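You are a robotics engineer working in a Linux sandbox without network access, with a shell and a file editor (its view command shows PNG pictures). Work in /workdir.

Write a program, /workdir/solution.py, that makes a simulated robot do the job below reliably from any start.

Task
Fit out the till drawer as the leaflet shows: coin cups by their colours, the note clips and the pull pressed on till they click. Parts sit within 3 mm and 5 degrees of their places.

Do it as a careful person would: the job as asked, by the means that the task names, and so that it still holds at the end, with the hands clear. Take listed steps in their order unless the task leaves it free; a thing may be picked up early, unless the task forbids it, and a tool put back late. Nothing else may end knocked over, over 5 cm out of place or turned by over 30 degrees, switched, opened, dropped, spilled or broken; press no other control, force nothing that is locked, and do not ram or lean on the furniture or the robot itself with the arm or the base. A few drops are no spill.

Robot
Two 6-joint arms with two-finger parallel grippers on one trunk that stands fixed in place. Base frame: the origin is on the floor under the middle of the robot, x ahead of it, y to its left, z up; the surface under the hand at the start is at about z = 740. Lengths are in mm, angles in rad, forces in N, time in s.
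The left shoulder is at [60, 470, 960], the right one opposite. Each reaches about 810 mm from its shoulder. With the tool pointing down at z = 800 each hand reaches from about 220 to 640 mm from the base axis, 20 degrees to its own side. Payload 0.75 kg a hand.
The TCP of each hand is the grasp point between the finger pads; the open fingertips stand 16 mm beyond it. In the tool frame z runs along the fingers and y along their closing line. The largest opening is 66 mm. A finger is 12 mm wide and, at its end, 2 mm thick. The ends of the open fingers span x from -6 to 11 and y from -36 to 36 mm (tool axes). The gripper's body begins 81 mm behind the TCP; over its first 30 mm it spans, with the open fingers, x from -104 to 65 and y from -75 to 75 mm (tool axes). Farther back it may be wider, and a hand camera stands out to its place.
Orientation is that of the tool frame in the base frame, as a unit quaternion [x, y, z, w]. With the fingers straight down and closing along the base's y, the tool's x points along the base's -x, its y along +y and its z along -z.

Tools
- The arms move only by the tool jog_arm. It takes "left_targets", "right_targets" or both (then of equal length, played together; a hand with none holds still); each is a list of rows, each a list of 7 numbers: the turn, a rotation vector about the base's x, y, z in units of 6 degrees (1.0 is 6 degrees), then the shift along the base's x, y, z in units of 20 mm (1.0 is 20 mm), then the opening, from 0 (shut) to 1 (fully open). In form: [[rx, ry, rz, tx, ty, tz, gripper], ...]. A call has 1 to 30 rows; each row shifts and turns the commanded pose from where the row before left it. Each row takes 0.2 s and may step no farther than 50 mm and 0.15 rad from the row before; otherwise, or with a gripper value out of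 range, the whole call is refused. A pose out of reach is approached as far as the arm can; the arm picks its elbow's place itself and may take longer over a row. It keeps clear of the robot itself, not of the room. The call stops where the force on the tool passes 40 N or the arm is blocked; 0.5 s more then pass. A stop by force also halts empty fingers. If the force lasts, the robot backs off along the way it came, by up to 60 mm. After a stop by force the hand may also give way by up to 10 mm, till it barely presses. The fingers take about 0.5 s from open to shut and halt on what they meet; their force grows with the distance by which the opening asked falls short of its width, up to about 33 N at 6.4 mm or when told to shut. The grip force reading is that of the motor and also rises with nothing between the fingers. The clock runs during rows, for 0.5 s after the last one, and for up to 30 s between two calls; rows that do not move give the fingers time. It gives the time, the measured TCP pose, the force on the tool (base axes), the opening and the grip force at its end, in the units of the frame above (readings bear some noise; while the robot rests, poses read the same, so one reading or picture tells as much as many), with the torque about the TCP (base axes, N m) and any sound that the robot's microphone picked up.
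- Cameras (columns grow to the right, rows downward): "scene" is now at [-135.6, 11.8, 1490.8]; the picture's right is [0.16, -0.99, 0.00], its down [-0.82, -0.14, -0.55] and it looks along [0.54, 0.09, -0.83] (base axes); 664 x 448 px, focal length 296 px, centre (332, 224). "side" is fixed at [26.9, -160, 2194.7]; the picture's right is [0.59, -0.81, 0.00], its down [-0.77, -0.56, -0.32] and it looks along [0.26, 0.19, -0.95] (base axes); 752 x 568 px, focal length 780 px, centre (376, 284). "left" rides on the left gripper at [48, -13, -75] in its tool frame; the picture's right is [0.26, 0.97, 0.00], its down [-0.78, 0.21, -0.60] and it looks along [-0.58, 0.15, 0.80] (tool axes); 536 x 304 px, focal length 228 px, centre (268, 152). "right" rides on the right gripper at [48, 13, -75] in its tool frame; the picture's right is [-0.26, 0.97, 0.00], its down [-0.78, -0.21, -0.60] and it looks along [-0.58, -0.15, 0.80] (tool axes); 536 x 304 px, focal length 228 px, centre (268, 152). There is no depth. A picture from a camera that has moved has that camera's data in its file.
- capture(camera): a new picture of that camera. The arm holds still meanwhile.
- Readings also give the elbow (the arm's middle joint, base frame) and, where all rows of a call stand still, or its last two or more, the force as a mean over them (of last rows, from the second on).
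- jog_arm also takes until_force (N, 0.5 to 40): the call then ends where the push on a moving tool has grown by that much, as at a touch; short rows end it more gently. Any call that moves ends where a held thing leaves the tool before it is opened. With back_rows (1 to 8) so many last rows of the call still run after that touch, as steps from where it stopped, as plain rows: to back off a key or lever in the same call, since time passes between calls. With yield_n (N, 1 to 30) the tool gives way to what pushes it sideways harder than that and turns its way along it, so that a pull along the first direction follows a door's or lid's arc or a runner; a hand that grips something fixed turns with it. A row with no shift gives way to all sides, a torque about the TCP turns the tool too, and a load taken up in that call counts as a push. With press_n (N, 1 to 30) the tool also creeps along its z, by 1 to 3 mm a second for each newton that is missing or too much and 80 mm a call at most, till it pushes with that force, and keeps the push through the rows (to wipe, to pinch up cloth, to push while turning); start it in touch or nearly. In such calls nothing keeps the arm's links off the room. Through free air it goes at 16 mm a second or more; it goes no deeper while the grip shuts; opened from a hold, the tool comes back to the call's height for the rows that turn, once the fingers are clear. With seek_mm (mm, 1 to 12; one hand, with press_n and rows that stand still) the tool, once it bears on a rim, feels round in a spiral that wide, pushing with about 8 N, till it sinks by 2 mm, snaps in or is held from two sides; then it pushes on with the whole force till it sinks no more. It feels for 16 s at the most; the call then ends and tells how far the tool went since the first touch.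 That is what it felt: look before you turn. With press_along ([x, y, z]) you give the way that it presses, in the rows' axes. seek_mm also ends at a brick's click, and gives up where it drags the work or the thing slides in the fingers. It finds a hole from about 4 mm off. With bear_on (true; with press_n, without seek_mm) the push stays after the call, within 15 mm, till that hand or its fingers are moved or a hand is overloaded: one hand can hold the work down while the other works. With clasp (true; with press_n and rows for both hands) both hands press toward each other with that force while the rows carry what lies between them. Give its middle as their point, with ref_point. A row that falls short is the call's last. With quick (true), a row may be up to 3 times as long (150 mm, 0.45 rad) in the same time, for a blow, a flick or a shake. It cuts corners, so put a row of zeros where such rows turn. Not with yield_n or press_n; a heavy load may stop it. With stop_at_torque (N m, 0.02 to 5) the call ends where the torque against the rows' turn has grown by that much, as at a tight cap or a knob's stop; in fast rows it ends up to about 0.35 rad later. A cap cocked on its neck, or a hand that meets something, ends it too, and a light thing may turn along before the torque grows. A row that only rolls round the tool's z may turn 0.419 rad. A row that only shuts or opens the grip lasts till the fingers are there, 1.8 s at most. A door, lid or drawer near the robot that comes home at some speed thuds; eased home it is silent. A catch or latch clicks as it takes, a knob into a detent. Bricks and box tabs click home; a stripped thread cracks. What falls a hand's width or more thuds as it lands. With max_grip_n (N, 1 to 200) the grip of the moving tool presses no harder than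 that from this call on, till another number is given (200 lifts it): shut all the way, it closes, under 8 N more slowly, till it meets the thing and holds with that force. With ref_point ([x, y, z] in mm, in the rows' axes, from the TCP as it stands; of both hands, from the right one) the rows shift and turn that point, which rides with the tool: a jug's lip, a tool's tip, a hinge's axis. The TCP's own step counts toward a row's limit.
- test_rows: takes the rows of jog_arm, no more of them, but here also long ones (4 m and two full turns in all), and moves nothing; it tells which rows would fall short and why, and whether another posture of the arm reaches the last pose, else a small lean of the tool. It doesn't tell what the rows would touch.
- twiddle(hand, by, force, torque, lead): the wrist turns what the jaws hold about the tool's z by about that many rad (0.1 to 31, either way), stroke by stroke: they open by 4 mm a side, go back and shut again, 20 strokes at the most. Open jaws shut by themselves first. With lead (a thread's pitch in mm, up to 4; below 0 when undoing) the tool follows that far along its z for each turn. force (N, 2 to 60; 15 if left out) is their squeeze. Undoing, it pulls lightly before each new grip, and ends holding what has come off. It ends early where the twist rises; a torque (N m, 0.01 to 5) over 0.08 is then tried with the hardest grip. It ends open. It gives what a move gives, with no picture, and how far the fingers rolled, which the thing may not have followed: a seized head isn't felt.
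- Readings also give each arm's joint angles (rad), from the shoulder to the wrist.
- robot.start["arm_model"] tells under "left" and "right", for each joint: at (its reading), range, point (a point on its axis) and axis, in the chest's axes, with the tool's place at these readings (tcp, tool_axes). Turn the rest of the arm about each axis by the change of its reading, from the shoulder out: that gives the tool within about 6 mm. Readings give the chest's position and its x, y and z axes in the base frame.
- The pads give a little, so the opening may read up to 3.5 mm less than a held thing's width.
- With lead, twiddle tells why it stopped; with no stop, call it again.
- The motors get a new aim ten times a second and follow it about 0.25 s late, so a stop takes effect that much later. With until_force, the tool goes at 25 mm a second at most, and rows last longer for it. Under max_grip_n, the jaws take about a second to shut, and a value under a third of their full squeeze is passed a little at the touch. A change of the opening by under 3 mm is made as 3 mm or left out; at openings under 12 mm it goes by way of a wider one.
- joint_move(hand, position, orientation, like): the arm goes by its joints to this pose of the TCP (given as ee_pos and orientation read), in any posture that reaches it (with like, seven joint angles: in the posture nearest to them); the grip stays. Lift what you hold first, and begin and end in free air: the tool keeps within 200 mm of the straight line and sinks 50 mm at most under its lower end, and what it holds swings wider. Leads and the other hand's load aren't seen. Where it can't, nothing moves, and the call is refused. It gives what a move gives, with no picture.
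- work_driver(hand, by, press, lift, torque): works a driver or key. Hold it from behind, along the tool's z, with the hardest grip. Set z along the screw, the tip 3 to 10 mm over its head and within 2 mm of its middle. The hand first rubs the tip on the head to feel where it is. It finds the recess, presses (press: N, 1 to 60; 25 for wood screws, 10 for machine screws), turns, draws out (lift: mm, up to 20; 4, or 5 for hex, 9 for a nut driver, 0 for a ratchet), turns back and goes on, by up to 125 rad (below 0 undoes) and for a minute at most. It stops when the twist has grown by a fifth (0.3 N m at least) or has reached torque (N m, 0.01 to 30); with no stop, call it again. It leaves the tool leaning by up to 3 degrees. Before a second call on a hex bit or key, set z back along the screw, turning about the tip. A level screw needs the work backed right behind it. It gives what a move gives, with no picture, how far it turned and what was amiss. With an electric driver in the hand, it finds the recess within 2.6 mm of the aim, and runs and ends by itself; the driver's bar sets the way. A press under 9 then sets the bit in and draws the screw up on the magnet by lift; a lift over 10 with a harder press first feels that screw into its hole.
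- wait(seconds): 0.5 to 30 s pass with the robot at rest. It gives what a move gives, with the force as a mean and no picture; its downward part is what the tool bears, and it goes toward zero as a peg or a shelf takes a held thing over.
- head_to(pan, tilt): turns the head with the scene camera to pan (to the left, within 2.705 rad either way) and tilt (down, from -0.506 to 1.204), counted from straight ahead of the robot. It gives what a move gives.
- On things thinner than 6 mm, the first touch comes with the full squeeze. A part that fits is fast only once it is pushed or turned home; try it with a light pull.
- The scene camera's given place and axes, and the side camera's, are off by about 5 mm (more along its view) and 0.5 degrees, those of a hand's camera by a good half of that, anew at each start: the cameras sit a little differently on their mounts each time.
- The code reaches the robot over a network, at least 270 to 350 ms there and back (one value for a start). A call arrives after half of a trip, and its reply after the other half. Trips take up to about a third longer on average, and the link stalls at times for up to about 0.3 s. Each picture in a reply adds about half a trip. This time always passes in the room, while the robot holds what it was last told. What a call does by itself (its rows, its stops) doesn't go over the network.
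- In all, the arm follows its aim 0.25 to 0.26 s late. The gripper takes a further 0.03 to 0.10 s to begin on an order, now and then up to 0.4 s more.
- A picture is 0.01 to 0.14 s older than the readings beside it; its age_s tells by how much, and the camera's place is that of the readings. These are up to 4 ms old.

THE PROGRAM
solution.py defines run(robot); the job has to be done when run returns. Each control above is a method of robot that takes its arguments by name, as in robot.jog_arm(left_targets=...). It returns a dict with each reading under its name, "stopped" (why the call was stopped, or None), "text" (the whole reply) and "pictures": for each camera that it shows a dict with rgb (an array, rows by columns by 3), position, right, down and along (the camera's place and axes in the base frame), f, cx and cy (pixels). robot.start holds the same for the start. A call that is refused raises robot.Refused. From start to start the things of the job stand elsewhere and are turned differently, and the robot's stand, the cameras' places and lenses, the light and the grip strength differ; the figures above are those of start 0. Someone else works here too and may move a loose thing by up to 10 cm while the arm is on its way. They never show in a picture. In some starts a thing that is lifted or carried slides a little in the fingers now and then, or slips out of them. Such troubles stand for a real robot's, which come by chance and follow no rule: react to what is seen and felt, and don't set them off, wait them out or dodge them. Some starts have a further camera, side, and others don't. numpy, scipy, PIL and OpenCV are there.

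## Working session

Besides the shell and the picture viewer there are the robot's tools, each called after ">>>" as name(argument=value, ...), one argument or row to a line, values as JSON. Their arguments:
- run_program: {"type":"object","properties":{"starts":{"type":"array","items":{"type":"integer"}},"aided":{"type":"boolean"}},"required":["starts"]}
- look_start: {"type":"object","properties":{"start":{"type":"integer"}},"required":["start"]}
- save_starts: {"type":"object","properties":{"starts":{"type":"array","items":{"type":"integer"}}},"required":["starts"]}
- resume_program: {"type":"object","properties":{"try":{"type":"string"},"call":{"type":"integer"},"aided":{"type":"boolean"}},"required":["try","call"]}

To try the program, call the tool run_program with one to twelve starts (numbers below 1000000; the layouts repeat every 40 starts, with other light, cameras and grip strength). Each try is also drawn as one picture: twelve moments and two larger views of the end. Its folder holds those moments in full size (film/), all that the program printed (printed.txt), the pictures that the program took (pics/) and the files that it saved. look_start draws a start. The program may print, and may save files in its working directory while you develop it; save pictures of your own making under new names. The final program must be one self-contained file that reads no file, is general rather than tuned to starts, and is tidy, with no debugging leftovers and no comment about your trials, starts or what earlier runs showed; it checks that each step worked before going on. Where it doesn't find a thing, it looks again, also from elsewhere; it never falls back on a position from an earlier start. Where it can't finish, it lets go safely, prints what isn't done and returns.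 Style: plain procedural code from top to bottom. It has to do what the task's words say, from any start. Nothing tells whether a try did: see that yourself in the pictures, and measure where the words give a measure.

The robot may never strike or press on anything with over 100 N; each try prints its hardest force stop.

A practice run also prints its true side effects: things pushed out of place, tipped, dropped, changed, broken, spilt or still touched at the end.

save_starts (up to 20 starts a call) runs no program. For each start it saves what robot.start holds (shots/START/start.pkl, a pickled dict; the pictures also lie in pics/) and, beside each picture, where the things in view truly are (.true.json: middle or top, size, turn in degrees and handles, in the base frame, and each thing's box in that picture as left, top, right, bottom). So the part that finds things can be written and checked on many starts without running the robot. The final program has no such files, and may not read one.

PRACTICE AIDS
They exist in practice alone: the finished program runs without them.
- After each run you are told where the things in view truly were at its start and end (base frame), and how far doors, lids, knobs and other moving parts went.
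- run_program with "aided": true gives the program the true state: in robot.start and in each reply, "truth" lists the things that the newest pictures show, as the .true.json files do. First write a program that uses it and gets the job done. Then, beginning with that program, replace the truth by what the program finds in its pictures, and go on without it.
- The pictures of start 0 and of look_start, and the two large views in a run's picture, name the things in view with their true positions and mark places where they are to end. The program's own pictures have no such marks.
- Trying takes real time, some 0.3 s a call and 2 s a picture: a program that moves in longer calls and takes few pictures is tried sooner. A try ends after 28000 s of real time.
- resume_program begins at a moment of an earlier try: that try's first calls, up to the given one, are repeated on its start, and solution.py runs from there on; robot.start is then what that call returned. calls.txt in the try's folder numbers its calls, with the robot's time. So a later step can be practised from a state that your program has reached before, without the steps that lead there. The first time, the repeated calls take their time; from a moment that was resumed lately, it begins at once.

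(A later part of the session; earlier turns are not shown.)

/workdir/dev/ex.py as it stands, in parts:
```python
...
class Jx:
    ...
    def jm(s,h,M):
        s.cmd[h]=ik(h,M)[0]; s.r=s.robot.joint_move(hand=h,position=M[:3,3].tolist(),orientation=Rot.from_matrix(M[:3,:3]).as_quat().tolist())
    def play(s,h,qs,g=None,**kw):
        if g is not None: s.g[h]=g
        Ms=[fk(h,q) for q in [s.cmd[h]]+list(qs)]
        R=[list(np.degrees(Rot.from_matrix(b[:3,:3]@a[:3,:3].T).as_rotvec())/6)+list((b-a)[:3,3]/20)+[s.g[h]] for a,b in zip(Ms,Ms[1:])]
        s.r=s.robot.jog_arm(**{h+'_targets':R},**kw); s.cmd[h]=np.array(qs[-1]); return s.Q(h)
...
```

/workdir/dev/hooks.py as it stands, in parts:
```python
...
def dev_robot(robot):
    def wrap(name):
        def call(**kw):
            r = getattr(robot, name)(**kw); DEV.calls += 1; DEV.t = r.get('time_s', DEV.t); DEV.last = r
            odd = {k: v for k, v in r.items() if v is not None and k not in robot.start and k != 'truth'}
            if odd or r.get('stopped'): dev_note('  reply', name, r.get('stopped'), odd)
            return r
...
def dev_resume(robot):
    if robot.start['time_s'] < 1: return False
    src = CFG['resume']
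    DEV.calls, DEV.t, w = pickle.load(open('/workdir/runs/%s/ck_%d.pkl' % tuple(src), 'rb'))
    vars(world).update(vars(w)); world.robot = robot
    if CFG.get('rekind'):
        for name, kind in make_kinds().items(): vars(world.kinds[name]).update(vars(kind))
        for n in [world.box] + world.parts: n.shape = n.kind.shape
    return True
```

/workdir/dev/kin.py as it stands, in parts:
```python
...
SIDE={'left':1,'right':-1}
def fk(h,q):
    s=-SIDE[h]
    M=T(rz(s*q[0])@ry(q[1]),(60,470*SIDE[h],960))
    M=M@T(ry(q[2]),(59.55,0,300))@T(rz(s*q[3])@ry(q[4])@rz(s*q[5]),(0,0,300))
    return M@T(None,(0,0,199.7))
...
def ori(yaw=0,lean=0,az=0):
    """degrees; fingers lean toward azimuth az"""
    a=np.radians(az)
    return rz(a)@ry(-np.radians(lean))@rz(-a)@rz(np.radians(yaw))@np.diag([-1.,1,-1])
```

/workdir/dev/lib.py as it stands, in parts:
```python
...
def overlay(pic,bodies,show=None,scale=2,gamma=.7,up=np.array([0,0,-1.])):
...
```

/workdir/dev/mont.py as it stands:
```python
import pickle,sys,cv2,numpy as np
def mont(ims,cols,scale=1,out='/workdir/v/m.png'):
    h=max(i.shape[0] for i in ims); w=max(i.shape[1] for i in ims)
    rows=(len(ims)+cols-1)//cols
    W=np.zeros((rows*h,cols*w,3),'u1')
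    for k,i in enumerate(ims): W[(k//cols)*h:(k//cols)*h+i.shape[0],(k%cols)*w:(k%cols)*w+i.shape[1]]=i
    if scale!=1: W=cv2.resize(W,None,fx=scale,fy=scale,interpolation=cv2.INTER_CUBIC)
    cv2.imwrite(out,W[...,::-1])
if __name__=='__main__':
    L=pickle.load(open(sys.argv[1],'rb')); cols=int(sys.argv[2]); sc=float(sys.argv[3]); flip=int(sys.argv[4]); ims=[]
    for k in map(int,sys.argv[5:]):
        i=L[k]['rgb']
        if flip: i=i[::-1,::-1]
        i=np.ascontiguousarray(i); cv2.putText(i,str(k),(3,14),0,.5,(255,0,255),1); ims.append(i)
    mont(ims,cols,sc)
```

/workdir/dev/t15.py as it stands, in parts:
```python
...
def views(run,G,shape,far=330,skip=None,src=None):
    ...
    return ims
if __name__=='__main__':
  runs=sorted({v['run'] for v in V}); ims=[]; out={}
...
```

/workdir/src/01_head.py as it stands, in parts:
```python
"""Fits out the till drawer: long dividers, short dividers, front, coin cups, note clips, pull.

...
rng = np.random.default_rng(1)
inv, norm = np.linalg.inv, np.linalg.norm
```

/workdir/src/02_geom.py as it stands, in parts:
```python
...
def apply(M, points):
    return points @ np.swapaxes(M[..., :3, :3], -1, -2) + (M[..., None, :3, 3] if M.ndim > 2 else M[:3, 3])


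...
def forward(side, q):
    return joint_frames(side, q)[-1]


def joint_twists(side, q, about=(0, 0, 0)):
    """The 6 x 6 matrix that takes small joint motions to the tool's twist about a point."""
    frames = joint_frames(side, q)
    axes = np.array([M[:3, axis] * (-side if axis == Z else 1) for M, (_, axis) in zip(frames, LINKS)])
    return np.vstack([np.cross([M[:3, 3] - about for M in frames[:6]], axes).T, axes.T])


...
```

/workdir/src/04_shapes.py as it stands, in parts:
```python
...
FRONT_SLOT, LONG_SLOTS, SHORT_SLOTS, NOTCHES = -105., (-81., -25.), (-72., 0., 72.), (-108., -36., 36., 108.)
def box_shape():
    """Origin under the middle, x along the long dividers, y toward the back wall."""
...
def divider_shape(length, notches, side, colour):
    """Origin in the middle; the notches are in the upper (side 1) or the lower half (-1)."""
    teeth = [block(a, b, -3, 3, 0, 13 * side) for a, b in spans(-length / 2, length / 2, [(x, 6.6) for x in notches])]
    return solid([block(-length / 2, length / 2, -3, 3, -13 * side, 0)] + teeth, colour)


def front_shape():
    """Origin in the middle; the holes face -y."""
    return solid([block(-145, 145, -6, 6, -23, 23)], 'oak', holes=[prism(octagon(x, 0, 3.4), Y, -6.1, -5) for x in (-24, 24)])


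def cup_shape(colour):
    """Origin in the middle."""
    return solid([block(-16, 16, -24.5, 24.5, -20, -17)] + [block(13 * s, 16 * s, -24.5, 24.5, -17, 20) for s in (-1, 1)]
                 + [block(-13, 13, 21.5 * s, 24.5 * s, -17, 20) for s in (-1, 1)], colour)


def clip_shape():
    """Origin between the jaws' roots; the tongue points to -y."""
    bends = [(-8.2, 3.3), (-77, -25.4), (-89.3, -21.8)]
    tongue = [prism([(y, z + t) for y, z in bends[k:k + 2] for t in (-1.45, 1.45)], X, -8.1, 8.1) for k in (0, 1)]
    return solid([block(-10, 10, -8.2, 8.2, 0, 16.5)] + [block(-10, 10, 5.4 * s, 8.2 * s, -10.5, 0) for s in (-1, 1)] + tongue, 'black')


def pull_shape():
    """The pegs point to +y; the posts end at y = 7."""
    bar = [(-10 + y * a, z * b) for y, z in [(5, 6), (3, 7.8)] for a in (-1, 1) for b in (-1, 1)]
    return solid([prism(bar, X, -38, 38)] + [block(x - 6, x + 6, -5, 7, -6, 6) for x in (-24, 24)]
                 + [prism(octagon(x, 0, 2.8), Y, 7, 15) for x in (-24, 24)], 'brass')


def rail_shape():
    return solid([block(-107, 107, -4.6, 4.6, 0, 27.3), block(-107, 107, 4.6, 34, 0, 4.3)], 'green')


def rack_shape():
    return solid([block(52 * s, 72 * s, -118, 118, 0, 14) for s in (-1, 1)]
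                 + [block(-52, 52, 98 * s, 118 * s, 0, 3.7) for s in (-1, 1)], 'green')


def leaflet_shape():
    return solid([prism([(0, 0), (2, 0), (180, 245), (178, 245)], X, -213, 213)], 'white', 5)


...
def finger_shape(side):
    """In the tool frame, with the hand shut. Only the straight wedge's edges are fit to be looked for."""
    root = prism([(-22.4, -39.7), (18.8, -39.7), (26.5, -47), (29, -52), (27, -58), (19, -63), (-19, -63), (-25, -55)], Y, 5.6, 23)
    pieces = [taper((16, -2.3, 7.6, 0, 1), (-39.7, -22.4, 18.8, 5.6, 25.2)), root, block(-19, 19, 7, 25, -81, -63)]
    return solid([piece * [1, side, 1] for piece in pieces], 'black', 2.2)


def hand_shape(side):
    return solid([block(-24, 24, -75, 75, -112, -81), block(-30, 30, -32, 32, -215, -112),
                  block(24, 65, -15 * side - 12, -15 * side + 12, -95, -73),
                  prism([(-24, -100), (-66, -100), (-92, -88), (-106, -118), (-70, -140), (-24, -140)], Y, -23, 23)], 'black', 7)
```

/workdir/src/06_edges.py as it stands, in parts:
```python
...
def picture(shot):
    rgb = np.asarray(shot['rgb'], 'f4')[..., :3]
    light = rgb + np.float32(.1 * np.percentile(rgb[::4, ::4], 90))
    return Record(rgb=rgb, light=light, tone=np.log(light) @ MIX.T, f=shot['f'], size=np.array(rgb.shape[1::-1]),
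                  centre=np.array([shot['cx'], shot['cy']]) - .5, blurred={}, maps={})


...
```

```bash
cd /workdir; cat > dev/ov.py <<'E'
"""ov.py RUN cols scale call...  : overlays of the believed world on the pictures"""
from lib import *
def loadall(f):
    out=[]
    with open(f,'rb') as h:
        while True:
            try: out.append(pickle.load(h))
            except EOFError: return out
def shapes():
    S={'box':box_shape(),'leaflet':leaflet_shape(),'rack':rack_shape(),'rail':rail_shape(),'long divider':divider_shape(290,SHORT_SLOTS,1,'walnut'),'short divider':divider_shape(208,(-87,-31),-1,'birch'),'front':front_shape(),'note clip':clip_shape(),'pull':pull_shape()}
    for c in('red','yellow','grey'): S[c+' cup']=cup_shape(c)
    for h,s in(('left',1),('right',-1)): S[h]=hand_shape(s); S[h+' finger0']=finger_shape(-1); S[h+' finger1']=finger_shape(1)
    return S
def loadview(run,call):
    v=[v for v in loadall(f'/workdir/runs/{run}/views.pkl') if v['call']==call][-1]; v['rgb']=cv2.imread(f'/workdir/runs/{run}/v/{call}.png')[...,::-1]; return v
if __name__=='__main__':
    run=glob.glob('/workdir/runs/'+sys.argv[1]+'*')[0].split('/')[-1]; S=shapes(); ims=[]
    for a in sys.argv[4:]:
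        raw=a.endswith('r'); a=a.rstrip('r').split(':'); v=loadview(run,int(a[0])); pic=picture(v)
        B=[(S[n],inv(v['C'])@M) for n,M in v['bodies'] if n in S and n!=v['cam']]; sc=2 if len(a)==1 else 4
        im=overlay(pic,B,show=[] if raw else None,scale=sc)
        if len(a)>1: x,y=int(a[1]),int(a[2]); im=np.ascontiguousarray(im[y*4:y*4+608,x*4:x*4+1072])
        cv2.putText(im,a[0]+v['cam'][0],(5,28),0,1,(0,255,0),2); ims.append(im)
    mont(ims,int(sys.argv[2]),float(sys.argv[3]))
E
grep -v crept runs/011_start41/trace.txt | head -150 | cut -c1-150
```

```text
4 8   reply capture None {'taken': ''}
4 8   detect scene box 0.65 [404.  33. 740.]
4 8     fit s box  n256 s0.66 w0.59 u0 d0.1 
4 8   detect scene leaflet 0.66 [651.  25. 740.]
4 8     fit s leaflet  n29 s0.85 w0.84 u0 d1.4 
4 8   detect scene rack 0.32 [ 385. -251.  740.]
4 8   detect scene rail 0.49 [505. 372. 740.]
4 8     fit s rail  n45 s0.56 w0.54 u0 d0.3 
4 8   detect scene long divider 0.46 [ 396. -156.  757.]
4 8     fit s long divider  n73 s0.49 w0.37 u1 d4.6 
4 8     fit s long divider wider n73 s0.50 w0.42 u1 d7.1 
4 8   detect scene long divider 0.39 [ 385. -199.  758.]
4 8     fit s long divider  n74 s0.61 w0.59 u0 d1.1 
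4 8   detect scene short divider 0.43 [ 354. -162.  757.]
4 8     fit s short divider  n23 s0.63 w0.58 u0 d1.0 
4 8   detect scene short divider 0.42 [ 385. -352.  757.]
4 8     fit s short divider  n45 s0.64 w0.49 u0 d1.9 
4 8     fit s short divider wider n44 s0.64 w0.49 u0 d1.7 
4 8   detect scene short divider 0.44 [ 462. -163.  757.]
4 8     fit s short divider  n19 s0.67 w0.51 u0 d5.1 
4 8   detect scene front 0.08 [278. 417. 763.]
4 8   detect scene red cup 0.68 [314. 545. 760.]
4 8     fit s red cup  n55 s0.78 w0.75 u0 d1.8 
4 8   detect scene red cup 0.68 [317. 233. 760.]
4 8     fit s red cup  n50 s0.79 w0.78 u0 d0.7 
4 8   detect scene red cup 0.67 [357. 400. 760.]
4 8     fit s red cup  n44 s0.80 w0.79 u0 d0.8 
4 8   detect scene yellow cup 0.64 [288. 443. 760.]
4 8     fit s yellow cup  n56 s0.74 w0.72 u0 d0.9 
4 8   detect scene yellow cup 0.64 [451. 398. 760.]
4 8     fit s yellow cup  n47 s0.75 w0.72 u0 d0.6 
4 8   detect scene yellow cup 0.63 [249. 336. 760.]
4 8     fit s yellow cup  n61 s0.71 w0.69 u0 d0.3 
4 8   detect scene pull 0.51 [245.  67. 748.]
4 8     fit s pull  n69 s0.65 w0.60 u0 d0.2 
5 8   reply capture None {'taken': ''}
5 8     fit l left finger  n75 s0.65 w0.60 u3 d6.1 
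5 8     fit l left finger  n78 s0.24 w0.12 u2 d0.5 BAD
6 14   reply jog_arm None {"left joints allow a turn about the tool's z of": [2.793, -3.316]}
7 14   reply capture None {'taken': ''}
7 14     fit l left finger  n48 s0.67 w0.58 u0 d0.0 
7 14     fit l left finger  n77 s0.25 w0.07 u4 d0.6 BAD
7 14     fit l box  n398 s0.75 w0.68 u2 d11.0 
7 14   way round box [] inf
8 17   reply jog_arm None {"left joints allow a turn about the tool's z of": [3.142, -2.793]}
9 17   reply capture None {'taken': ''}
9 17     fit l left finger  n55 s0.76 w0.65 u0 d0.0 
9 17     fit l left finger  n82 s0.20 w0.06 u2 d0.5 BAD
9 17     fit l box  n439 s0.73 w0.69 u4 d2.0 
10 19   reply jog_arm None {"left joints allow a turn about the tool's z of": [3.142, -2.967]}
11 19   reply capture None {'taken': ''}
11 19     fit l left finger  n60 s0.63 w0.53 u0 d0.1 
11 19     fit l left finger  n77 s0.26 w0.07 u4 d0.6 BAD
11 19     fit l box  n407 s0.71 w0.65 u2 d0.9 
12 21   reply jog_arm None {"left joints allow a turn about the tool's z of": [3.491, -2.443]}
13 21   reply capture None {'taken': ''}
13 21     fit l left finger  n60 s0.72 w0.57 u0 d0.1 
13 21     fit l left finger  n72 s0.22 w0.07 u2 d0.4 BAD
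13 21     fit l box  n410 s0.70 w0.66 u2 d0.9 
14 23   reply jog_arm None {"left joints allow a turn about the tool's z of": [3.84, -2.094]}
15 23   reply capture None {'taken': ''}
15 23     fit l left finger  n55 s0.79 w0.72 u0 d0.0 
15 23     fit l left finger  n62 s0.28 w0.09 u6 d0.7 BAD
15 23     fit l box  n546 s0.69 w0.64 u6 d1.6 
16 25   reply jog_arm None {"left joints allow a turn about the tool's z of": [3.665, -2.269]}
17 25   reply capture None {'taken': ''}
17 25     fit l left finger  n55 s0.77 w0.67 u0 d0.1 
17 25     fit l left finger  n60 s0.27 w0.08 u6 d0.7 BAD
17 25     fit l box  n330 s0.76 w0.73 u2 d0.6 
17 25 offsets left [ 0.04  0.49 -0.09  0.65 -0.06 -2.85] [0.23 0.21 0.39 0.14 0.24 0.33]
18 25   reply capture None {'taken': ''}
18 25     fit r right finger  n45 s0.85 w0.82 u0 d1.7 
18 25     fit r right finger  n45 s0.84 w0.81 u0 d0.1 
19 30   reply jog_arm None {"left joints allow a turn about the tool's z of": [3.316, -2.793]}
20 34   reply jog_arm None {"right joints allow a turn about the tool's z of": [4.014, -1.92]}
21 34   reply capture None {'taken': ''}
21 34     fit r right finger  n61 s0.66 w0.61 u0 d0.1 
21 34     fit r right finger  n30 s0.82 w0.79 u0 d0.1 
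21 34     fit r box  n344 s0.76 w0.71 u2 d6.7 
22 37   reply jog_arm None {"right joints allow a turn about the tool's z of": [3.84, -2.094]}
23 37   reply capture None {'taken': ''}
23 37     fit r right finger  n65 s0.62 w0.52 u0 d0.0 
23 37     fit r right finger  n33 s0.82 w0.80 u0 d0.1 
23 37     fit r box  n432 s0.72 w0.64 u2 d1.0 
24 39   reply jog_arm None {"right joints allow a turn about the tool's z of": [4.363, -1.571]}
25 39   reply capture None {'taken': ''}
25 39     fit r right finger  n45 s0.80 w0.75 u0 d0.0 
25 39     fit r right finger  n33 s0.83 w0.81 u0 d0.1 
25 39     fit r box  n471 s0.69 w0.63 u3 d0.7 
26 42   reply jog_arm None {"right joints allow a turn about the tool's z of": [4.712, -1.396]}
27 42   reply capture None {'taken': ''}
27 42     fit r right finger  n44 s0.86 w0.85 u0 d0.0 
27 42     fit r right finger  n42 s0.86 w0.86 u0 d0.0 
27 42     fit r box  n212 s0.66 w0.59 u1 d0.3 
28 44   reply jog_arm None {"right joints allow a turn about the tool's z of": [4.538, -1.396]}
29 44   reply capture None {'taken': ''}
29 44     fit r right finger  n45 s0.80 w0.74 u0 d0.0 
29 44     fit r right finger  n34 s0.81 w0.77 u0 d0.0 
29 44     fit r box  n449 s0.70 w0.64 u1 d0.5 
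30 46   reply jog_arm None {"right joints allow a turn about the tool's z of": [4.189, -1.745]}
31 46   reply capture None {'taken': ''}
31 46     fit r right finger  n48 s0.79 w0.72 u0 d0.0 
31 46     fit r right finger  n42 s0.86 w0.86 u0 d0.0 
31 46     fit r box  n390 s0.66 w0.60 u3 d1.0 
31 46 offsets right [ 0.82 -0.03  0.28 -2.42 -0.76  0.16] [0.1  0.18 0.31 0.13 0.21 0.26]
32 52   reply jog_arm None {"right joints allow a turn about the tool's z of": [2.793, -3.142]}
33 52   reply capture None {'taken': ''}
33 52     fit s box  n256 s0.67 w0.61 u0 d0.5 
33 52   detect scene front 0 None
34 56   reply jog_arm None {"left joints allow a turn about the tool's z of": [3.665, -2.269]}
35 56   reply capture None {'taken': ''}
35 56     fit l left finger  n59 s0.70 w0.54 u0 d0.0 
35 56     fit l left finger  n71 s0.26 w0.07 u4 d0.5 BAD
35 56     fit l box  n99 s0.68 w0.58 u2 d1.3 
35 56     fit l red cup  n38 s0.74 w0.71 u0 d0.3 
35 56   way round red cup [0.] 0.0
35 56     fit l red cup  n88 s0.83 w0.78 u2 d0.3 
35 56   way round red cup [16.4] 16.4
35 56     fit l yellow cup  n28 s0.67 w0.55 u1 d1.1 
35 56   way round yellow cup [-0.2] -0.2
35 56     fit l yellow cup  n158 s0.77 w0.73 u7 d1.9 
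35 56   way round yellow cup [23.6] 23.6
35 56     fit l yellow cup  n168 s0.54 w0.39 u2 d1.0 
35 56     fit l yellow cup wider n168 s0.54 w0.41 u1 d1.0 
35 56   way round yellow cup [2.7] 2.7
35 56   detect left front 0 None
35 56   detect left grey cup 0.56 [327. 315. 760.]
35 56     fit l grey cup  n126 s0.59 w0.56 u0 d0.3 
35 56   detect left grey cup 0.22 [549. 384. 760.]
35 56   detect left note clip 0.66 [576. 403. 750.]
35 56     fit l note clip  n135 s0.71 w0.64 u1 d0.2 
35 56   detect left note clip 0.71 [561. 373. 750.]
35 56     fit l note clip  n97 s0.77 w0.76 u0 d0.3 
35 56   detect left note clip 0.61 [311. 380. 767.]
35 56     fit l note clip  n43 s0.70 w0.67 u1 d6.0 
35 56   detect left note clip 0.21 [304. 336. 750.]
36 60   reply jog_arm None {"left joints allow a turn about the tool's z of": [3.316, -2.793]}
37 62   reply jog_arm None {"right joints allow a turn about the tool's z of": [2.269, -3.665]}
38 62   reply capture None {'taken': ''}
38 62     fit r right finger  n44 s0.86 w0.86 u0 d0.0 
38 62     fit r right finger  n43 s0.77 w0.71 u0 d0.0 
38 62     fit r box  n28 s0.40 w0.12 u0 d0.7 BAD
38 62     fit r box wider n33 s0.62 w0.51 u0 d4.0 
38 62     fit r long divider  n72 s0.45 w0.17 u1 d2.3 BAD
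38 62     fit r long divider wider n70 s0.46 w0.21 u0 d3.2 BAD
38 62     fit r long divider  n99 s0.53 w0.44 u1 d1.7 
38 62     fit r long divider wider n99 s0.54 w0.44 u1 d1.6 
38 62   way round long divider [4.2] 4.2
38 62     fit r short divider  n117 s0.37 w0.35 u2 d2.6 BAD
38 62     fit r short divider wider n117 s0.38 w0.36 u1 d3.1 BAD
```

```bash
cd /workdir; sed -i "s/if v is not None and k not in robot.start and k != 'truth'}/if v is not None and k not in robot.start and k not in ('truth', 'taken') and 'joints allow' not in k}/" dev/hooks.py; cd dev; python3 ov.py 011 2 .75 5 9 38 35 2>&1 | tail -3; grep crept ../runs/011_start41/trace.txt | awk '{printf "%s ",$4}'
```

```text
0.2 0.29 0.23 0.34 0.19 0.41 0.22 0.57 0.14 0.93 0.67 0.67 0.29 1.02 0.96 0.41 0.61 0.44 0.52 0.74 0.83 0.52 1.21 0.43 0.97 0.7 0.12 0.93 0.55 0.26 0.92 0.73 1.09 0.8 0.49 0.48 0.57 0.6 0.84 0.39 0.94 0.83 0.33 0.3 0.36 1.09 0.38 0.49 0.7 0.63 0.59 0.72 0.29 0.91 0.99 0.62 0.57 1.35 0.28 0.7 0.76 0.63 1.0 0.89 0.86 0.21 0.86 0.49 0.27 0.46 1.64 0.24 0.45 0.74 1.11 0.25 
```

View /workdir/v/m.png

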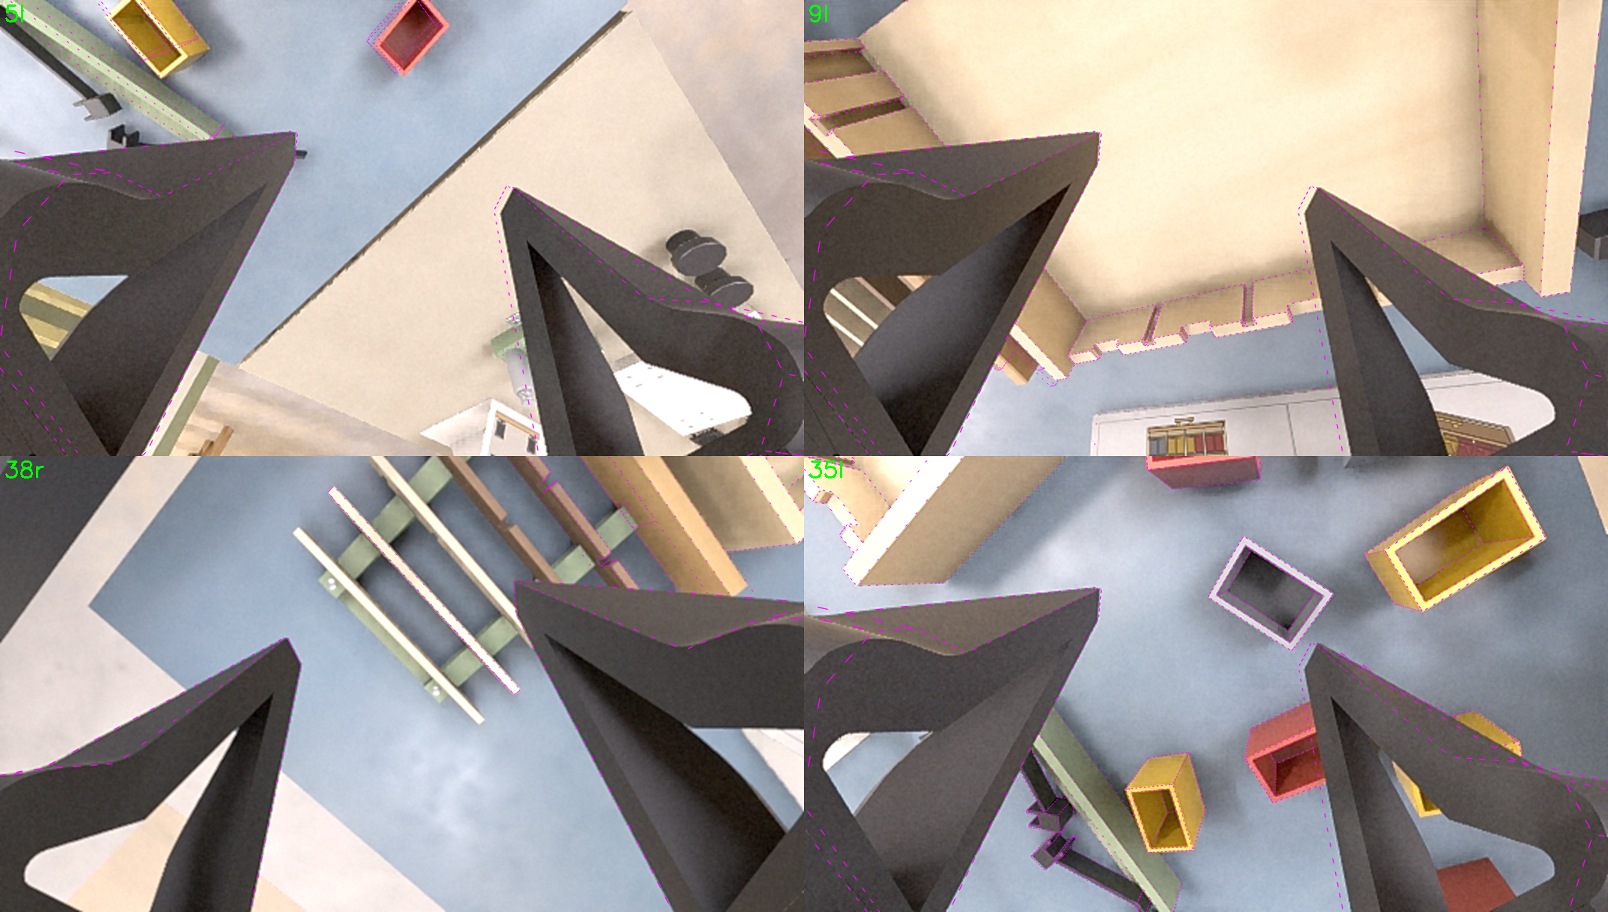

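```bash
cd /workdir/dev; cat > t21.py <<'E'
from lib import *
R=[]
for r in glob.glob('../runs/009*/log.pkl'):
  L=pickle.load(open(r,'rb'))
  for h,s in(('left',1),('right',-1)):
    A=[]
    for p in L:
      if p['cam']!=h or p['tag']!='survey': continue
      q=np.delete(p['state'][h+'_joint angles'],2); F=forward(s,q); Q=Rotation.from_quat(p['state'][h+'_orientation']).as_matrix()
      cam=apply(inv(F),np.array(p['position'])); A.append([p['state'][h+'_ee_pos']-F[:3,3],cam,Rotation.from_matrix(Q@F[:3,:3].T).as_rotvec()*1000,F[:3,:3]])
    m=np.mean([a[1] for a in A],0)
    R+=[np.r_[a[0],a[3]@(a[1]-m),a[2]] for a in A]
R=np.array(R); print(R.mean(0),R.std(0),(R[:,:3]-R[:,3:6]).std(0),sep='\n')
for r in ['011_start41']:
  from ov import loadall
  J=loadall(f'../runs/{r}/jogs.pkl')
  for s in(1,-1):
    K=[j for j in J if j['side']==s and j['synced']]
    T=np.array([joint_twists(s,j['q'],forward(s,j['q'])[:3,3]).T@(j['F']*[1,1,1,1000,1000,1000])/1000 for j in K]); E=np.array([j['aim']-j['q'] for j in K]); 
    G=np.array([[np.sin(j['q'][1]),np.sin(j['q'][1]+j['q'][2]),np.cos(j['q'][1]),np.cos(j['q'][1]+j['q'][2]),1] for j in K])
    for i in range(6):
      A=np.c_[T[:,i],G]; c=np.linalg.lstsq(A,E[:,i]*1000,rcond=None)[0]; print(s,i,len(K),c,'res %.2f of %.2f'%((A@c-E[:,i]*1000).std(),E[:,i].std()*1000), 'way',np.linalg.lstsq(np.c_[[j['way'][i] for j in K if not j['touching']],G[[not j['touching'] for j in K]]],E[[not j['touching'] for j in K],i]*1000,rcond=None)[0][0].round(1))
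E
python3 t21.py 2>&1 | tail -16; grep -v "crept\|finger\|joints allow\|taken" ../runs/011_start41/trace.txt | awk '/STEP 0/{p=1} p' | head -120 | cut -c1-130
```

```text
[ 0.03 -0.01 -0.01  0.14 -0.05  0.04  0.13 -0.52 -0.02]
[0.27 0.26 0.29 0.63 0.35 0.33 1.05 1.47 1.47]
[0.61 0.31 0.26]
1 0 67 [ -5.84   2.24 -41.82   2.17  13.43  40.59] res 4.76 of 5.42 way 5.0
1 1 67 [ -3.86   3.24 -64.15  31.27  35.42  28.68] res 10.04 of 12.37 way 11.8
1 2 67 [ -5.92   4.71 -13.71  23.99  12.5  -13.32] res 5.30 of 10.12 way 9.9
1 3 67 [ -6.64  -2.79 -45.12  -7.55  18.73  54.96] res 3.70 of 4.42 way 2.5
1 4 67 [ -0.47  -4.15 -20.43 -24.5    5.33  40.63] res 5.61 of 5.89 way 3.5
1 5 67 [-74.6   -1.14  43.02  -5.67 -13.91 -37.93] res 4.23 of 6.00 way 5.1
-1 0 90 [ -4.81  17.24  20.23  30.23  -8.39 -52.34] res 4.50 of 5.49 way 5.6
-1 1 90 [  -4.53   23.23 -150.41   35.2    90.77  115.93] res 9.39 of 13.52 way 13.5
-1 2 90 [ -4.06 -15.17 -20.62 -20.59  -3.53  30.35] res 7.57 of 10.91 way 9.1
-1 3 90 [ -6.04   3.04  28.77   7.63  -9.58 -37.63] res 3.74 of 4.18 way 2.4
-1 4 90 [  0.95   6.98  16.35  25.6   -1.18 -38.2 ] res 6.58 of 6.78 way 3.5
-1 5 90 [-66.86  -0.55  27.1    1.02 -20.12 -30.76] res 4.00 of 6.16 way 5.6
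74 123 STEP 0 long divider cpu 15 real 133
74 123 pick cost 0.42 ['long divider', 'right'] [np.int64(146), 13]
76 127     fit r box  n36 s0.78 w0.71 u4 d1.4 
76 127     fit r long divider  n140 s0.70 w0.68 u3 d1.6 
78 129     fit r box  n20 s0.64 w0.49 u1 d0.6 
78 129     fit r box wider n20 s0.71 w0.60 u1 d1.2 
78 129     fit r long divider  n136 s0.73 w0.72 u1 d0.7 
81 134 closed right long divider 6.0 5.0
82 136 direct [ inf 0.17]
84 140     fit r box  n200 s0.67 w0.63 u2 d1.3 
84 140     fit r long divider  n33 s0.78 w0.78 u1 d0.8 
86 142     fit r box  n146 s0.62 w0.54 u1 d0.4 
86 142     fit r long divider  n32 s0.75 w0.75 u0 d0.2 
86 142 doubt 1.87
88 147     fit l box  n379 s0.70 w0.66 u4 d0.8 
88 147     fit l long divider  n138 s0.75 w0.67 u1 d0.8 
88 147 doubt 0.59
90 149     fit l box  n379 s0.73 w0.70 u3 d1.5 
90 149     fit l long divider  n166 s0.71 w0.68 u1 d0.4 
90 149 doubt 0.51
92 152     fit l box  n247 s0.75 w0.73 u0 d0.4 
92 152     fit l long divider  n117 s0.74 w0.69 u2 d0.4 
93 154 aim 7 2.14
94 156 aim 4 1.28
95 157 aim 3 0.65
96 158 aim 2.5 2.34
97 160 aim 2 1.43
97 160     truth before till drawer box [-0.1 -0.3 -0.1] -88.0 0
97 160     truth before long divider [-0.8  3.2 -5.5] 92.0 1
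98 161 push 38.48 40.28
99 163 push 30.28 32.28
100 164 push 22.28 24.2
101 166 push 14.2 16.7
102 167 push 6.7 8.0
103 169 push -2.0 0.09
109 176     fit r box  n328 s0.71 w0.61 u1 d0.6 
109 176     fit r long divider  n127 s0.74 w0.65 u1 d0.9 
109 176 RESULT long divider True [ 0.22 -0.22 -1.74] [0.5  0.   1.15]
109 176     truth after till drawer box [-0.5 -0.2 -0.1] -88.0 0
109 176     truth after long divider [ 0.4 -0.4 -0.3] 92.0 0
109 176 STEP 1 long divider cpu 16 real 215
109 176 pick cost 0.29 ['long divider', 'right'] [np.int64(127), 13]
112 184     fit r box  n19 s0.55 w0.47 u1 d0.9 
112 184     fit r box wider n19 s0.57 w0.49 u0 d1.1 
112 184     fit r long divider  n149 s0.73 w0.73 u1 d1.0 
112 184   way round long divider [10.7] 14.9
114 186     fit r long divider  n154 s0.73 w0.72 u1 d0.5 
117 190 closed right long divider 6.0 5.0
118 192 direct [3.51 0.15]
120 196     fit r box  n115 s0.68 w0.59 u2 d1.1 
120 196     fit r long divider  n31 s0.83 w0.83 u1 d0.9 
122 198     fit r box  n103 s0.74 w0.68 u0 d0.3 
122 198     fit r long divider  n31 s0.84 w0.84 u0 d0.4 
122 198 doubt 1.9
124 203     fit l box  n198 s0.67 w0.55 u1 d1.1 
124 203     fit l long divider  n120 s0.59 w0.55 u2 d1.2 
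124 203 doubt 0.62
126 205     fit l box  n189 s0.73 w0.65 u1 d1.2 
126 205     fit l long divider  n117 s0.64 w0.60 u1 d0.4 
126 205 doubt 0.56
128 208     fit l box  n237 s0.65 w0.63 u1 d0.9 
128 208     fit l long divider  n105 s0.60 w0.56 u1 d0.3 
129 209 aim 7 1.82
130 211 aim 4 1.24
131 212 aim 3 1.17
132 213 aim 2.5 2.32
133 214 aim 2 2.0
133 214     truth before till drawer box [-0.5 -0.3 -0.1] -88.0 0
133 214     truth before long divider [ 0.4 -0.6 -0.3] 92.0 0
133 214     truth before long divider [-0.6  0.6 -7.7] 91.0 0
134 216 push 40.16 41.45
135 217 push 31.45 33.95
136 219 push 23.95 31.65
137 220 push 21.65 31.55
138 223 wiggle 1 30.85
139 225 push 20.85 30.75
140 228 wiggle 2 30.25
141 230 push 20.25 24.24
142 231 push 14.24 23.85
143 234 wiggle 3 23.35
144 236 push 13.35 23.05
145 239 wiggle 4 22.94
146 241 push 12.94 22.54
147 244 wiggle 5 21.74
148 246 push 11.74 21.55
149 249 wiggle 6 21.45
155 256     fit r box  n320 s0.72 w0.64 u0 d0.4 
155 256     fit r long divider  n146 s0.70 w0.61 u2 d1.5 
155 256 RESULT long divider True [ 0.55 -1.67 22.28] [ 0.66  1.75 22.49]
155 256     truth after till drawer box [-0.4  0.2 -0.1] -88.0 0
155 256     truth after long divider [-0.5 -1.1 -0.3] 92.0 0
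155 256     truth after long divider [-0.3 -1.3  2.4] 92.0 7
155 256 STEP 2 short divider cpu 17 real 357
155 256 pick cost 6.14 ['short divider', 'right'] [np.int64(96), 13]
158 264     fit r short divider  n94 s0.46 w0.29 u0 d0.9 BAD
158 264     fit r short divider wider n94 s0.46 w0.27 u0 d1.2 BAD
160 266     fit r short divider  n103 s0.48 w0.24 u0 d0.2 BAD
160 266     fit r short divider wider n104 s0.50 w0.24 u0 d0.4 BAD
160 266 TROUBLE the short divider is not where it was
160 266 pick cost 6.15 ['short divider', 'right'] [np.int64(68), 13]
162 268     fit r short divider  n123 s0.53 w0.26 u0 d0.7 BAD
162 268     fit r short divider wider n123 s0.52 w0.28 u0 d1.3 BAD
164 270     fit r short divider  n168 s0.58 w0.31 u1 d0.9 
164 270     fit r short divider wider n168 s0.59 w0.36 u0 d1.4 
164 270   way round short divider [ 6.7  3.1 -3.8] -1.1
164 270 pick cost 6.15 ['short divider', 'right'] [np.int64(69), 13]
166 273     fit r short divider  n95 s0.54 w0.29 u1 d0.5 BAD
166 273     fit r short divider wider n96 s0.57 w0.31 u0 d1.0 
166 273   way round short divider [3.3 0.6 1.9] 2.1
168 275     fit r short divider  n146 s0.54 w0.22 u5 d1.0 BAD
168 275     fit r short divider wider n146 s0.55 w0.22 u0 d1.2 BAD
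168 275 TROUBLE the short divider is not where it was
168 275 pick cost 8.31 ['short divider', 'right'] [np.int64(230), 13]
170 277     fit r short divider  n73 s0.65 w0.63 u0 d0.3 
170 277   way round short divider [-3.8  2.3  0.9] -1.0
172 279     fit r short divider  n108 s0.58 w0.24 u1 d0.2 BAD
172 279     fit r short divider wider n111 s0.58 w0.27 u0 d2.1 BAD
172 279 TROUBLE the short divider is not where it was
174 283     fit s box  n249 s0.68 w0.60 u0 d0.3 
174 283   detect scene short divider 0.54 [539. 102. 743.]
```

```bash
cd /workdir/dev; python3 ov.py 011 2 .75 122 128 155 168 2>&1 | tail -3; cat > t22.py <<'E'
from ov import *
J=loadall(glob.glob(f'../runs/{sys.argv[1]}*/jogs.pkl')[0]); last={}
np.set_printoptions(precision=1,suppress=True,linewidth=200,floatmode='fixed',sign=' ')
f=lambda v:' '.join('%5.1f'%x for x in v)
for j in J:
    p=last.get(j['side']); last[j['side']]=j
    if p and int(sys.argv[2])<=j['call']<=int(sys.argv[3]):
        print(j['call'],'want',f((j['want']-p['q'])*1e3),'| got',f((j['q']-p['q'])*1e3),'| lag',f((j['aim']-j['q'])*1e3),'| F',f(j['F'][:3]))
E
python3 t22.py 011 85 103;  python3 t22.py 011 121 140
```

```text
85 want   4.3  16.8  15.2 -12.8 -24.5  10.5 | got   3.0  16.9  26.0 -18.9 -28.8  13.0 | lag   4.9 -12.9  -7.6   1.5  -2.6   3.4 | F  -2.8  -3.8   0.4
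87 want 1225.7 518.6 -458.2 102.5 -185.0 184.7 | got 1223.9 539.8 -469.1  99.1 -186.3 188.0 | lag   5.7 -12.0   8.1   5.5  -8.1  -6.7 | F   0.4  -0.3   1.6
89 want 365.5  27.5 -85.3 -152.7 115.1  99.4 | got 363.1  20.2 -77.7 -152.0 115.4  98.0 | lag  -2.0  -4.7   0.4  -2.2  -8.4   7.7 | F  -1.0   0.4   2.4
91 want -447.8  20.0 -137.4  38.9 187.3 -657.0 | got -445.2  29.3 -150.5  40.9 191.9 -655.0 | lag  -4.7 -14.0  13.6   2.6 -13.0  -1.7 | F   0.8  -1.3   2.3
93 want  -2.7  -1.9  11.2  22.2 -22.9 -14.8 | got  -0.3   0.1   8.4  24.9 -25.7 -20.0 | lag  -7.5 -35.9  -4.9   5.8   0.2  -4.3 | F   3.8   5.9  -1.1
94 want  -2.3   2.4   5.4  -2.3  -3.9   3.9 | got  -4.1   1.7   3.7  -4.3   1.8   7.0 | lag  -5.7 -14.2  -3.1   0.8  -5.6   5.6 | F  -3.7  -3.9   1.0
95 want   1.8   2.2   2.6   2.3  -7.9  -3.6 | got   0.7   2.4   0.4   9.2  -5.4  -5.0 | lag   5.4 -14.5  -0.9   0.9  -8.1  -6.0 | F  -1.5  -1.1   1.6
96 want   1.1   0.4   2.6  -6.8  -3.6   1.2 | got  -0.0   1.7   0.2 -12.1  -5.6   4.0 | lag   6.6 -15.8   1.6  -0.9  -6.1   4.2 | F   0.1  -0.8   1.9
97 want   1.1  -0.6   2.9   5.4   0.9  -3.1 | got   0.8   0.0   0.3  10.2   5.2  -9.0 | lag   7.0 -28.2   4.2   1.3  -4.3  -2.9 | F   2.9   1.7  -0.3
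98 want   0.4  13.4   9.5  -2.3 -24.8   1.2 | got   1.9  10.0   9.1  -9.9 -22.3   7.0 | lag   5.4 -12.9   4.5   2.0 -13.0   4.3 | F  -1.6  -2.7   3.1
99 want  -1.5  16.1   5.3   9.9 -19.7  -9.9 | got   0.0   9.9  10.8   7.0 -26.1  -9.0 | lag   5.5 -10.2  -1.3   4.2  -4.0  -3.8 | F   1.9   1.4   2.4
100 want  -1.5  19.0  -1.6   5.1  -9.9  -4.9 | got   0.6  12.4   5.0   1.2 -18.1  -5.0 | lag   4.9  -9.8  -2.5   5.3  -2.2  -2.8 | F   1.7   1.2   2.2
101 want  -2.1  19.9  -3.6   6.3  -7.9  -3.9 | got  -0.3  11.8   4.2   3.8 -15.4  -5.0 | lag   5.2  -8.2  -3.6   3.8  -2.9  -1.8 | F   1.3   0.3   1.8
102 want  -1.7  21.0  -5.7   4.6  -7.0  -2.7 | got  -0.1  15.6   0.7   3.0 -12.9  -4.0 | lag   5.3 -11.0  -2.2   3.0  -4.5  -1.5 | F   0.5   0.2   1.6
103 want  -1.6  20.8  -5.0   4.3 -10.5  -2.9 | got  -0.2  15.0  -0.7   4.0 -13.0  -3.0 | lag   5.6 -10.6  -0.2   1.6  -7.9  -2.8 | F  -2.3  -3.7   2.7
121 want   4.2  30.9 -14.0 -13.1  -7.3   6.5 | got   2.8  34.8 -18.8 -17.7  -8.8   9.0 | lag   8.3 -11.5 -20.1  -4.8   1.2   6.2 | F  -4.8  -7.9  -0.4
123 want 1408.7 471.1 -578.4 -38.3 197.3 460.6 | got 1402.1 478.2 -572.4 -40.5 196.6 459.0 | lag  -5.0  -3.1  -2.0  -2.4  -8.3   3.7 | F   1.6  -1.2   1.8
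125 want -17.6 -175.2 201.4 -96.4 -122.0 -359.1 | got -16.5 -172.8 198.4 -92.8 -124.6 -361.0 | lag  -6.0 -26.6   1.0  -5.9  -5.7  -7.3 | F   1.8  -4.7   1.2
127 want -63.6  23.8  74.4 167.7 -182.8 450.9 | got -61.6  25.5  72.2 163.7 -179.1 456.0 | lag  -8.0  -7.3   3.1   5.1  -9.5   0.6 | F   0.1  -0.3   2.8
129 want   0.7   1.3  13.7   5.2  -9.3  -3.6 | got   2.4   2.8  14.2   3.8  -4.7  -4.0 | lag   6.5 -13.0  -2.6   3.6  -3.4  -6.4 | F   2.0   1.7   1.6
130 want  -2.0   2.6   2.3   1.3 -11.3   0.3 | got   0.4   1.5   1.1   0.1 -10.7   0.0 | lag  -5.8 -11.9  -1.4   4.9  -4.0  -2.1 | F   0.0   1.0   1.1
131 want  -2.4   2.4   2.1   1.2  -2.8   0.3 | got  -2.7   2.5   1.7   7.1  -5.5   0.0 | lag  -5.5 -12.0  -0.9  -1.0  -1.3   2.3 | F   0.3   1.2   1.6
132 want   0.4   0.7   0.9  -5.9   1.6   0.3 | got   0.0   0.2   7.2  -7.0   4.1   2.0 | lag  -1.4 -11.5  -7.2  -6.9   3.2   4.8 | F   0.7   2.4   1.7
133 want   0.3   1.1  -5.9   1.1  -3.6  -1.7 | got  -0.4   1.4 -14.1  -0.1  -3.9  -3.0 | lag   2.7 -11.9 -16.9   1.3  -3.6  -6.1 | F  -3.5  -6.5   0.3
134 want   0.8  10.5  14.6   1.2 -16.9   1.4 | got   0.1   3.1  24.3   2.0 -23.7   1.0 | lag   6.3  -4.5  -8.7   0.5   3.2   7.3 | F   2.7   2.7   3.9
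135 want   0.7  20.0  -3.9  -0.8 -11.8   0.5 | got   0.3  12.8   1.4   0.1 -13.1   0.0 | lag   6.0  -4.7  -4.2   0.3  -2.2   7.4 | F   2.3   0.0   4.3
136 want   0.4  18.6  -1.1  -0.9 -14.2   0.6 | got   0.0   4.0   0.3   0.0  -4.7   2.0 | lag   6.0   2.7  -0.3   0.1 -13.1   5.5 | F   0.9  -1.8   9.9
137 want   0.4  18.2  -0.3  -1.0 -14.2  -1.4 | got   0.1   0.3  -0.2   0.0  -0.3   0.0 | lag   5.9   6.0   1.0   0.0 -17.4   5.5 | F  -0.4  -3.5  13.2
138 want   0.3  10.3  -2.5  -1.0  -3.8  -1.5 | got  -0.5   0.3   1.8  -0.2  -3.3  -2.0 | lag   1.9  -1.9 -21.3   0.3   2.9   1.4 | F  -5.8  -9.6   3.5
139 want   0.8  18.8  -1.6  -0.8 -12.1   0.6 | got  -0.2  -0.1   0.5  -0.1  -1.6   0.0 | lag   2.2   7.0  -1.0   0.2 -14.2   2.2 | F  -1.7  -5.4  13.3
140 want   1.0  11.3  -4.4  -0.7  -0.6   0.6 | got   0.2  -1.0   3.6   0.1  -4.8   0.0 | lag   6.3   0.3 -24.9   0.2   7.7   7.4 | F  -0.3  -3.5   2.9
```

View /workdir/v/m.png

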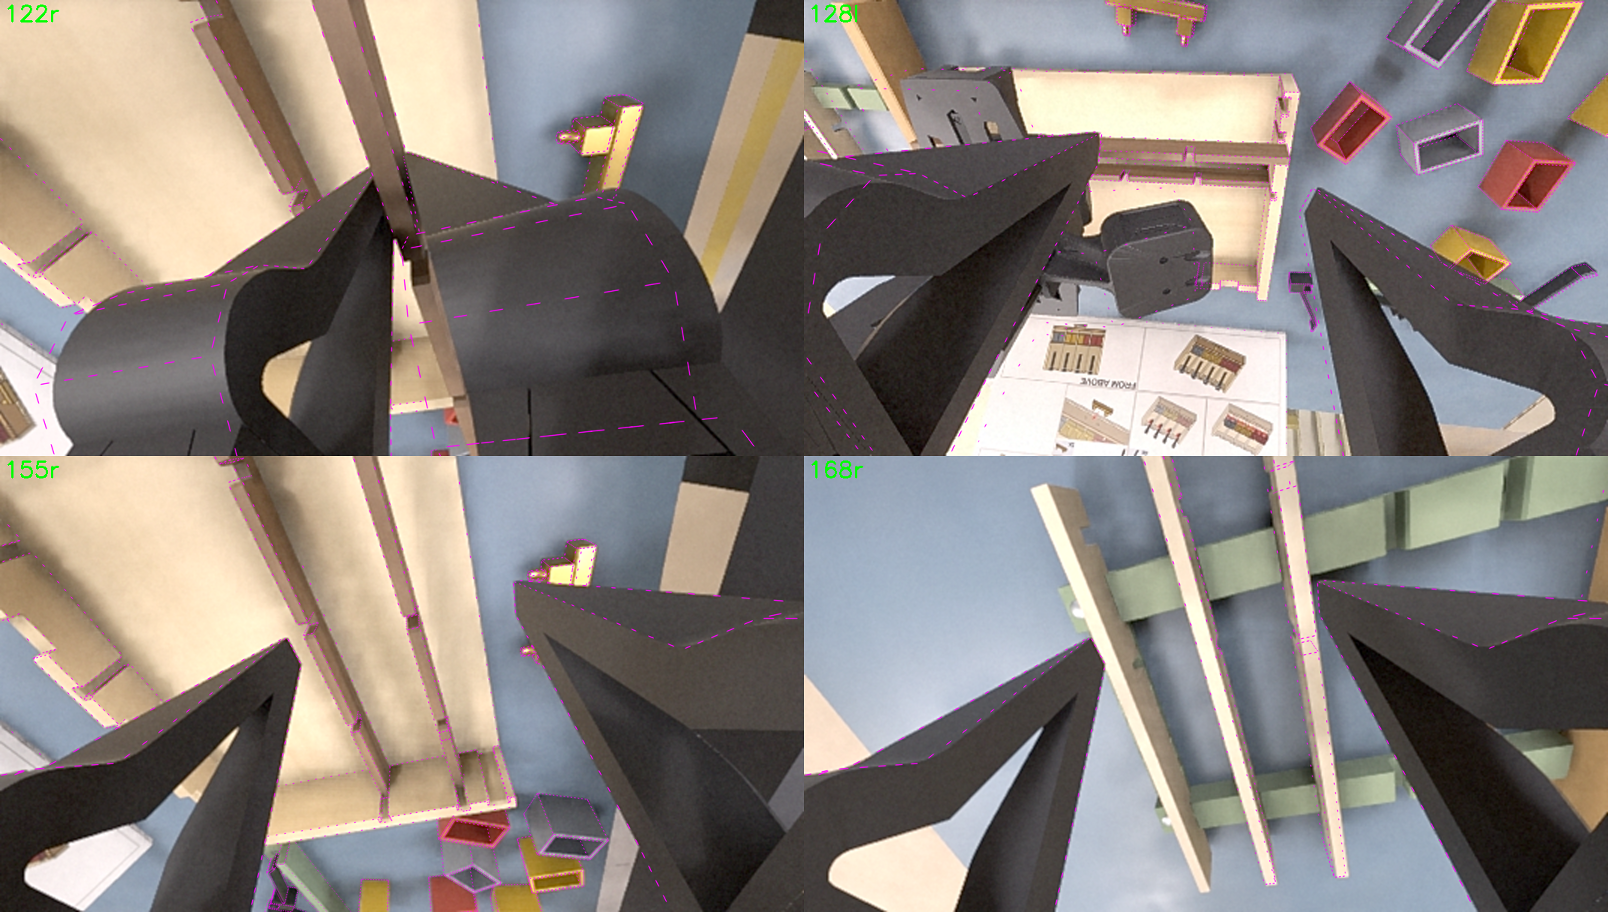

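```bash
cd /workdir; cat > solution.py <<'E'
import sys; sys.path.insert(0,'/workdir/dev')
from ex import *
b=np.array([5,10.5,9,3.5,3.5,6.5])/1000
alt=lambda a,n=1:[x*(-1)**(k//n) for k,x in enumerate(a)]
S={'re5':[-4,-4,-2,0,0],'re3':[-4,-4,0],'tail':[-4,-4,-2.5,-1.4,-.7,-.25,0],
   'd10':alt(np.linspace(4,0,10)),'d20':alt(np.linspace(3,0,20)),'d6':alt(np.linspace(4,0,6)),'slow16':alt(np.linspace(2.4,0,16),2),'d14':alt(np.linspace(6,0,14))}
def run(robot):
    e=Jx(robot); rng=np.random.default_rng(0); out={}
    for h,M in [('right',T(ori(40,25,50),[400,-60,900])),('left',T(ori(-10,5,0),[380,250,880]))]:
        e.jm(h,M); q0=e.cmd[h].copy()
        for name,seq in S.items():
            L=[]
            for k in range(10):
                t=q0+rng.uniform(-.008,.008,6); q=e.play(h,[t+x*b for x in seq]); L.append(np.r_[(t-q)*1000,fk(h,t)[:3,3]-e.r[h+'_ee_pos']])
            out[h,name]=np.array(L)
        e.jm(h,T(ori(30*SIDE[h]),[330,560*SIDE[h],1000]))
    pickle.dump(out,open('pos.pkl','wb'))
E
```

```text
(no output)
```

>>> run_program(
  starts=[41],
)

```text
start 41: the program crashed; ended at 15 s after 9 calls; force stops 0; side effects: none; picture: runs/012_start41/film.png
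truly, at the start (base frame, mm): till drawer box middle [406.0, 37.0, 767.0], turned -88.0 degrees; long divider middle [387.0, -195.0, 757.0], turned 1.0 degrees; long divider middle [387.0, -233.0, 757.0], turned 1.0 degrees; short divider middle [388.0, -271.0, 757.0], turned 1.0 degrees; short divider middle [388.0, -309.0, 757.0], turned 1.0 degrees; short divider middle [388.0, -347.0, 757.0], turned 1.0 degrees; oak front middle [386.0, -152.0, 767.0], turned -179.0 degrees; coin cup middle [356.0, 401.0, 760.0], turned -90.0 degrees; coin cup middle [313.0, 547.0, 760.0], turned -91.0 degrees; coin cup middle [317.0, 236.0, 760.0], turned -119.0 degrees; coin cup middle [250.0, 338.0, 760.0], turned -85.0 degrees; coin cup middle [451.0, 401.0, 760.0], turned 163.0 degrees; coin cup middle [287.0, 444.0, 760.0], turned -100.0 degrees; coin cup middle [238.0, 277.0, 760.0], turned 67.0 degrees; coin cup middle [327.0, 315.0, 760.0], turned -153.0 degrees; brass pull middle [248.0, 71.0, 748.0], turned -97.0 degrees
truly, at the end (base frame, mm): till drawer box middle [406.0, 37.0, 767.0], turned -88.0 degrees; long divider middle [387.0, -195.0, 757.0], turned 1.0 degrees; long divider middle [387.0, -233.0, 757.0], turned 1.0 degrees; short divider middle [388.0, -271.0, 757.0], turned 1.0 degrees; short divider middle [388.0, -309.0, 757.0], turned 1.0 degrees; short divider middle [388.0, -347.0, 757.0], turned 1.0 degrees; oak front middle [386.0, -152.0, 767.0], turned -179.0 degrees; coin cup middle [356.0, 401.0, 760.0], turned -90.0 degrees; coin cup middle [313.0, 547.0, 760.0], turned -91.0 degrees; coin cup middle [317.0, 236.0, 760.0], turned -119.0 degrees; coin cup middle [250.0, 338.0, 760.0], turned -85.0 degrees; coin cup middle [451.0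, 401.0, 760.0], turned 163.0 degrees; coin cup middle [287.0, 444.0, 760.0], turned -100.0 degrees; coin cup middle [238.0, 277.0, 760.0], turned 67.0 degrees; coin cup middle [327.0, 315.0, 760.0], turned -153.0 degrees; brass pull middle [248.0, 71.0, 748.0], turned -97.0 degrees
Traceback (most recent call last):
  File "solution.py", line 14, in run
    t=q0+rng.uniform(-.008,.008,6); q=e.play(h,[t+x*b for x in seq]); L.append(np.r_[(t-q)*1000,fk(h,t)[:3,3]-e.r[h+'_ee_pos']])
                                      ~~~~~~^^^^^^^^^^^^^^^^^^^^^^^^
  File "/workdir/dev/ex.py", line 35, in play
    s.r=s.robot.jog_arm(**{h+'_targets':R},**kw); s.cmd[h]=np.array(qs[-1]); return s.Q(h)
        ~~~~~~~~~~~~~~~^^^^^^^^^^^^^^^^^^^^^^^^^
Refused: row 1 steps farther than a row can; nothing moved
```

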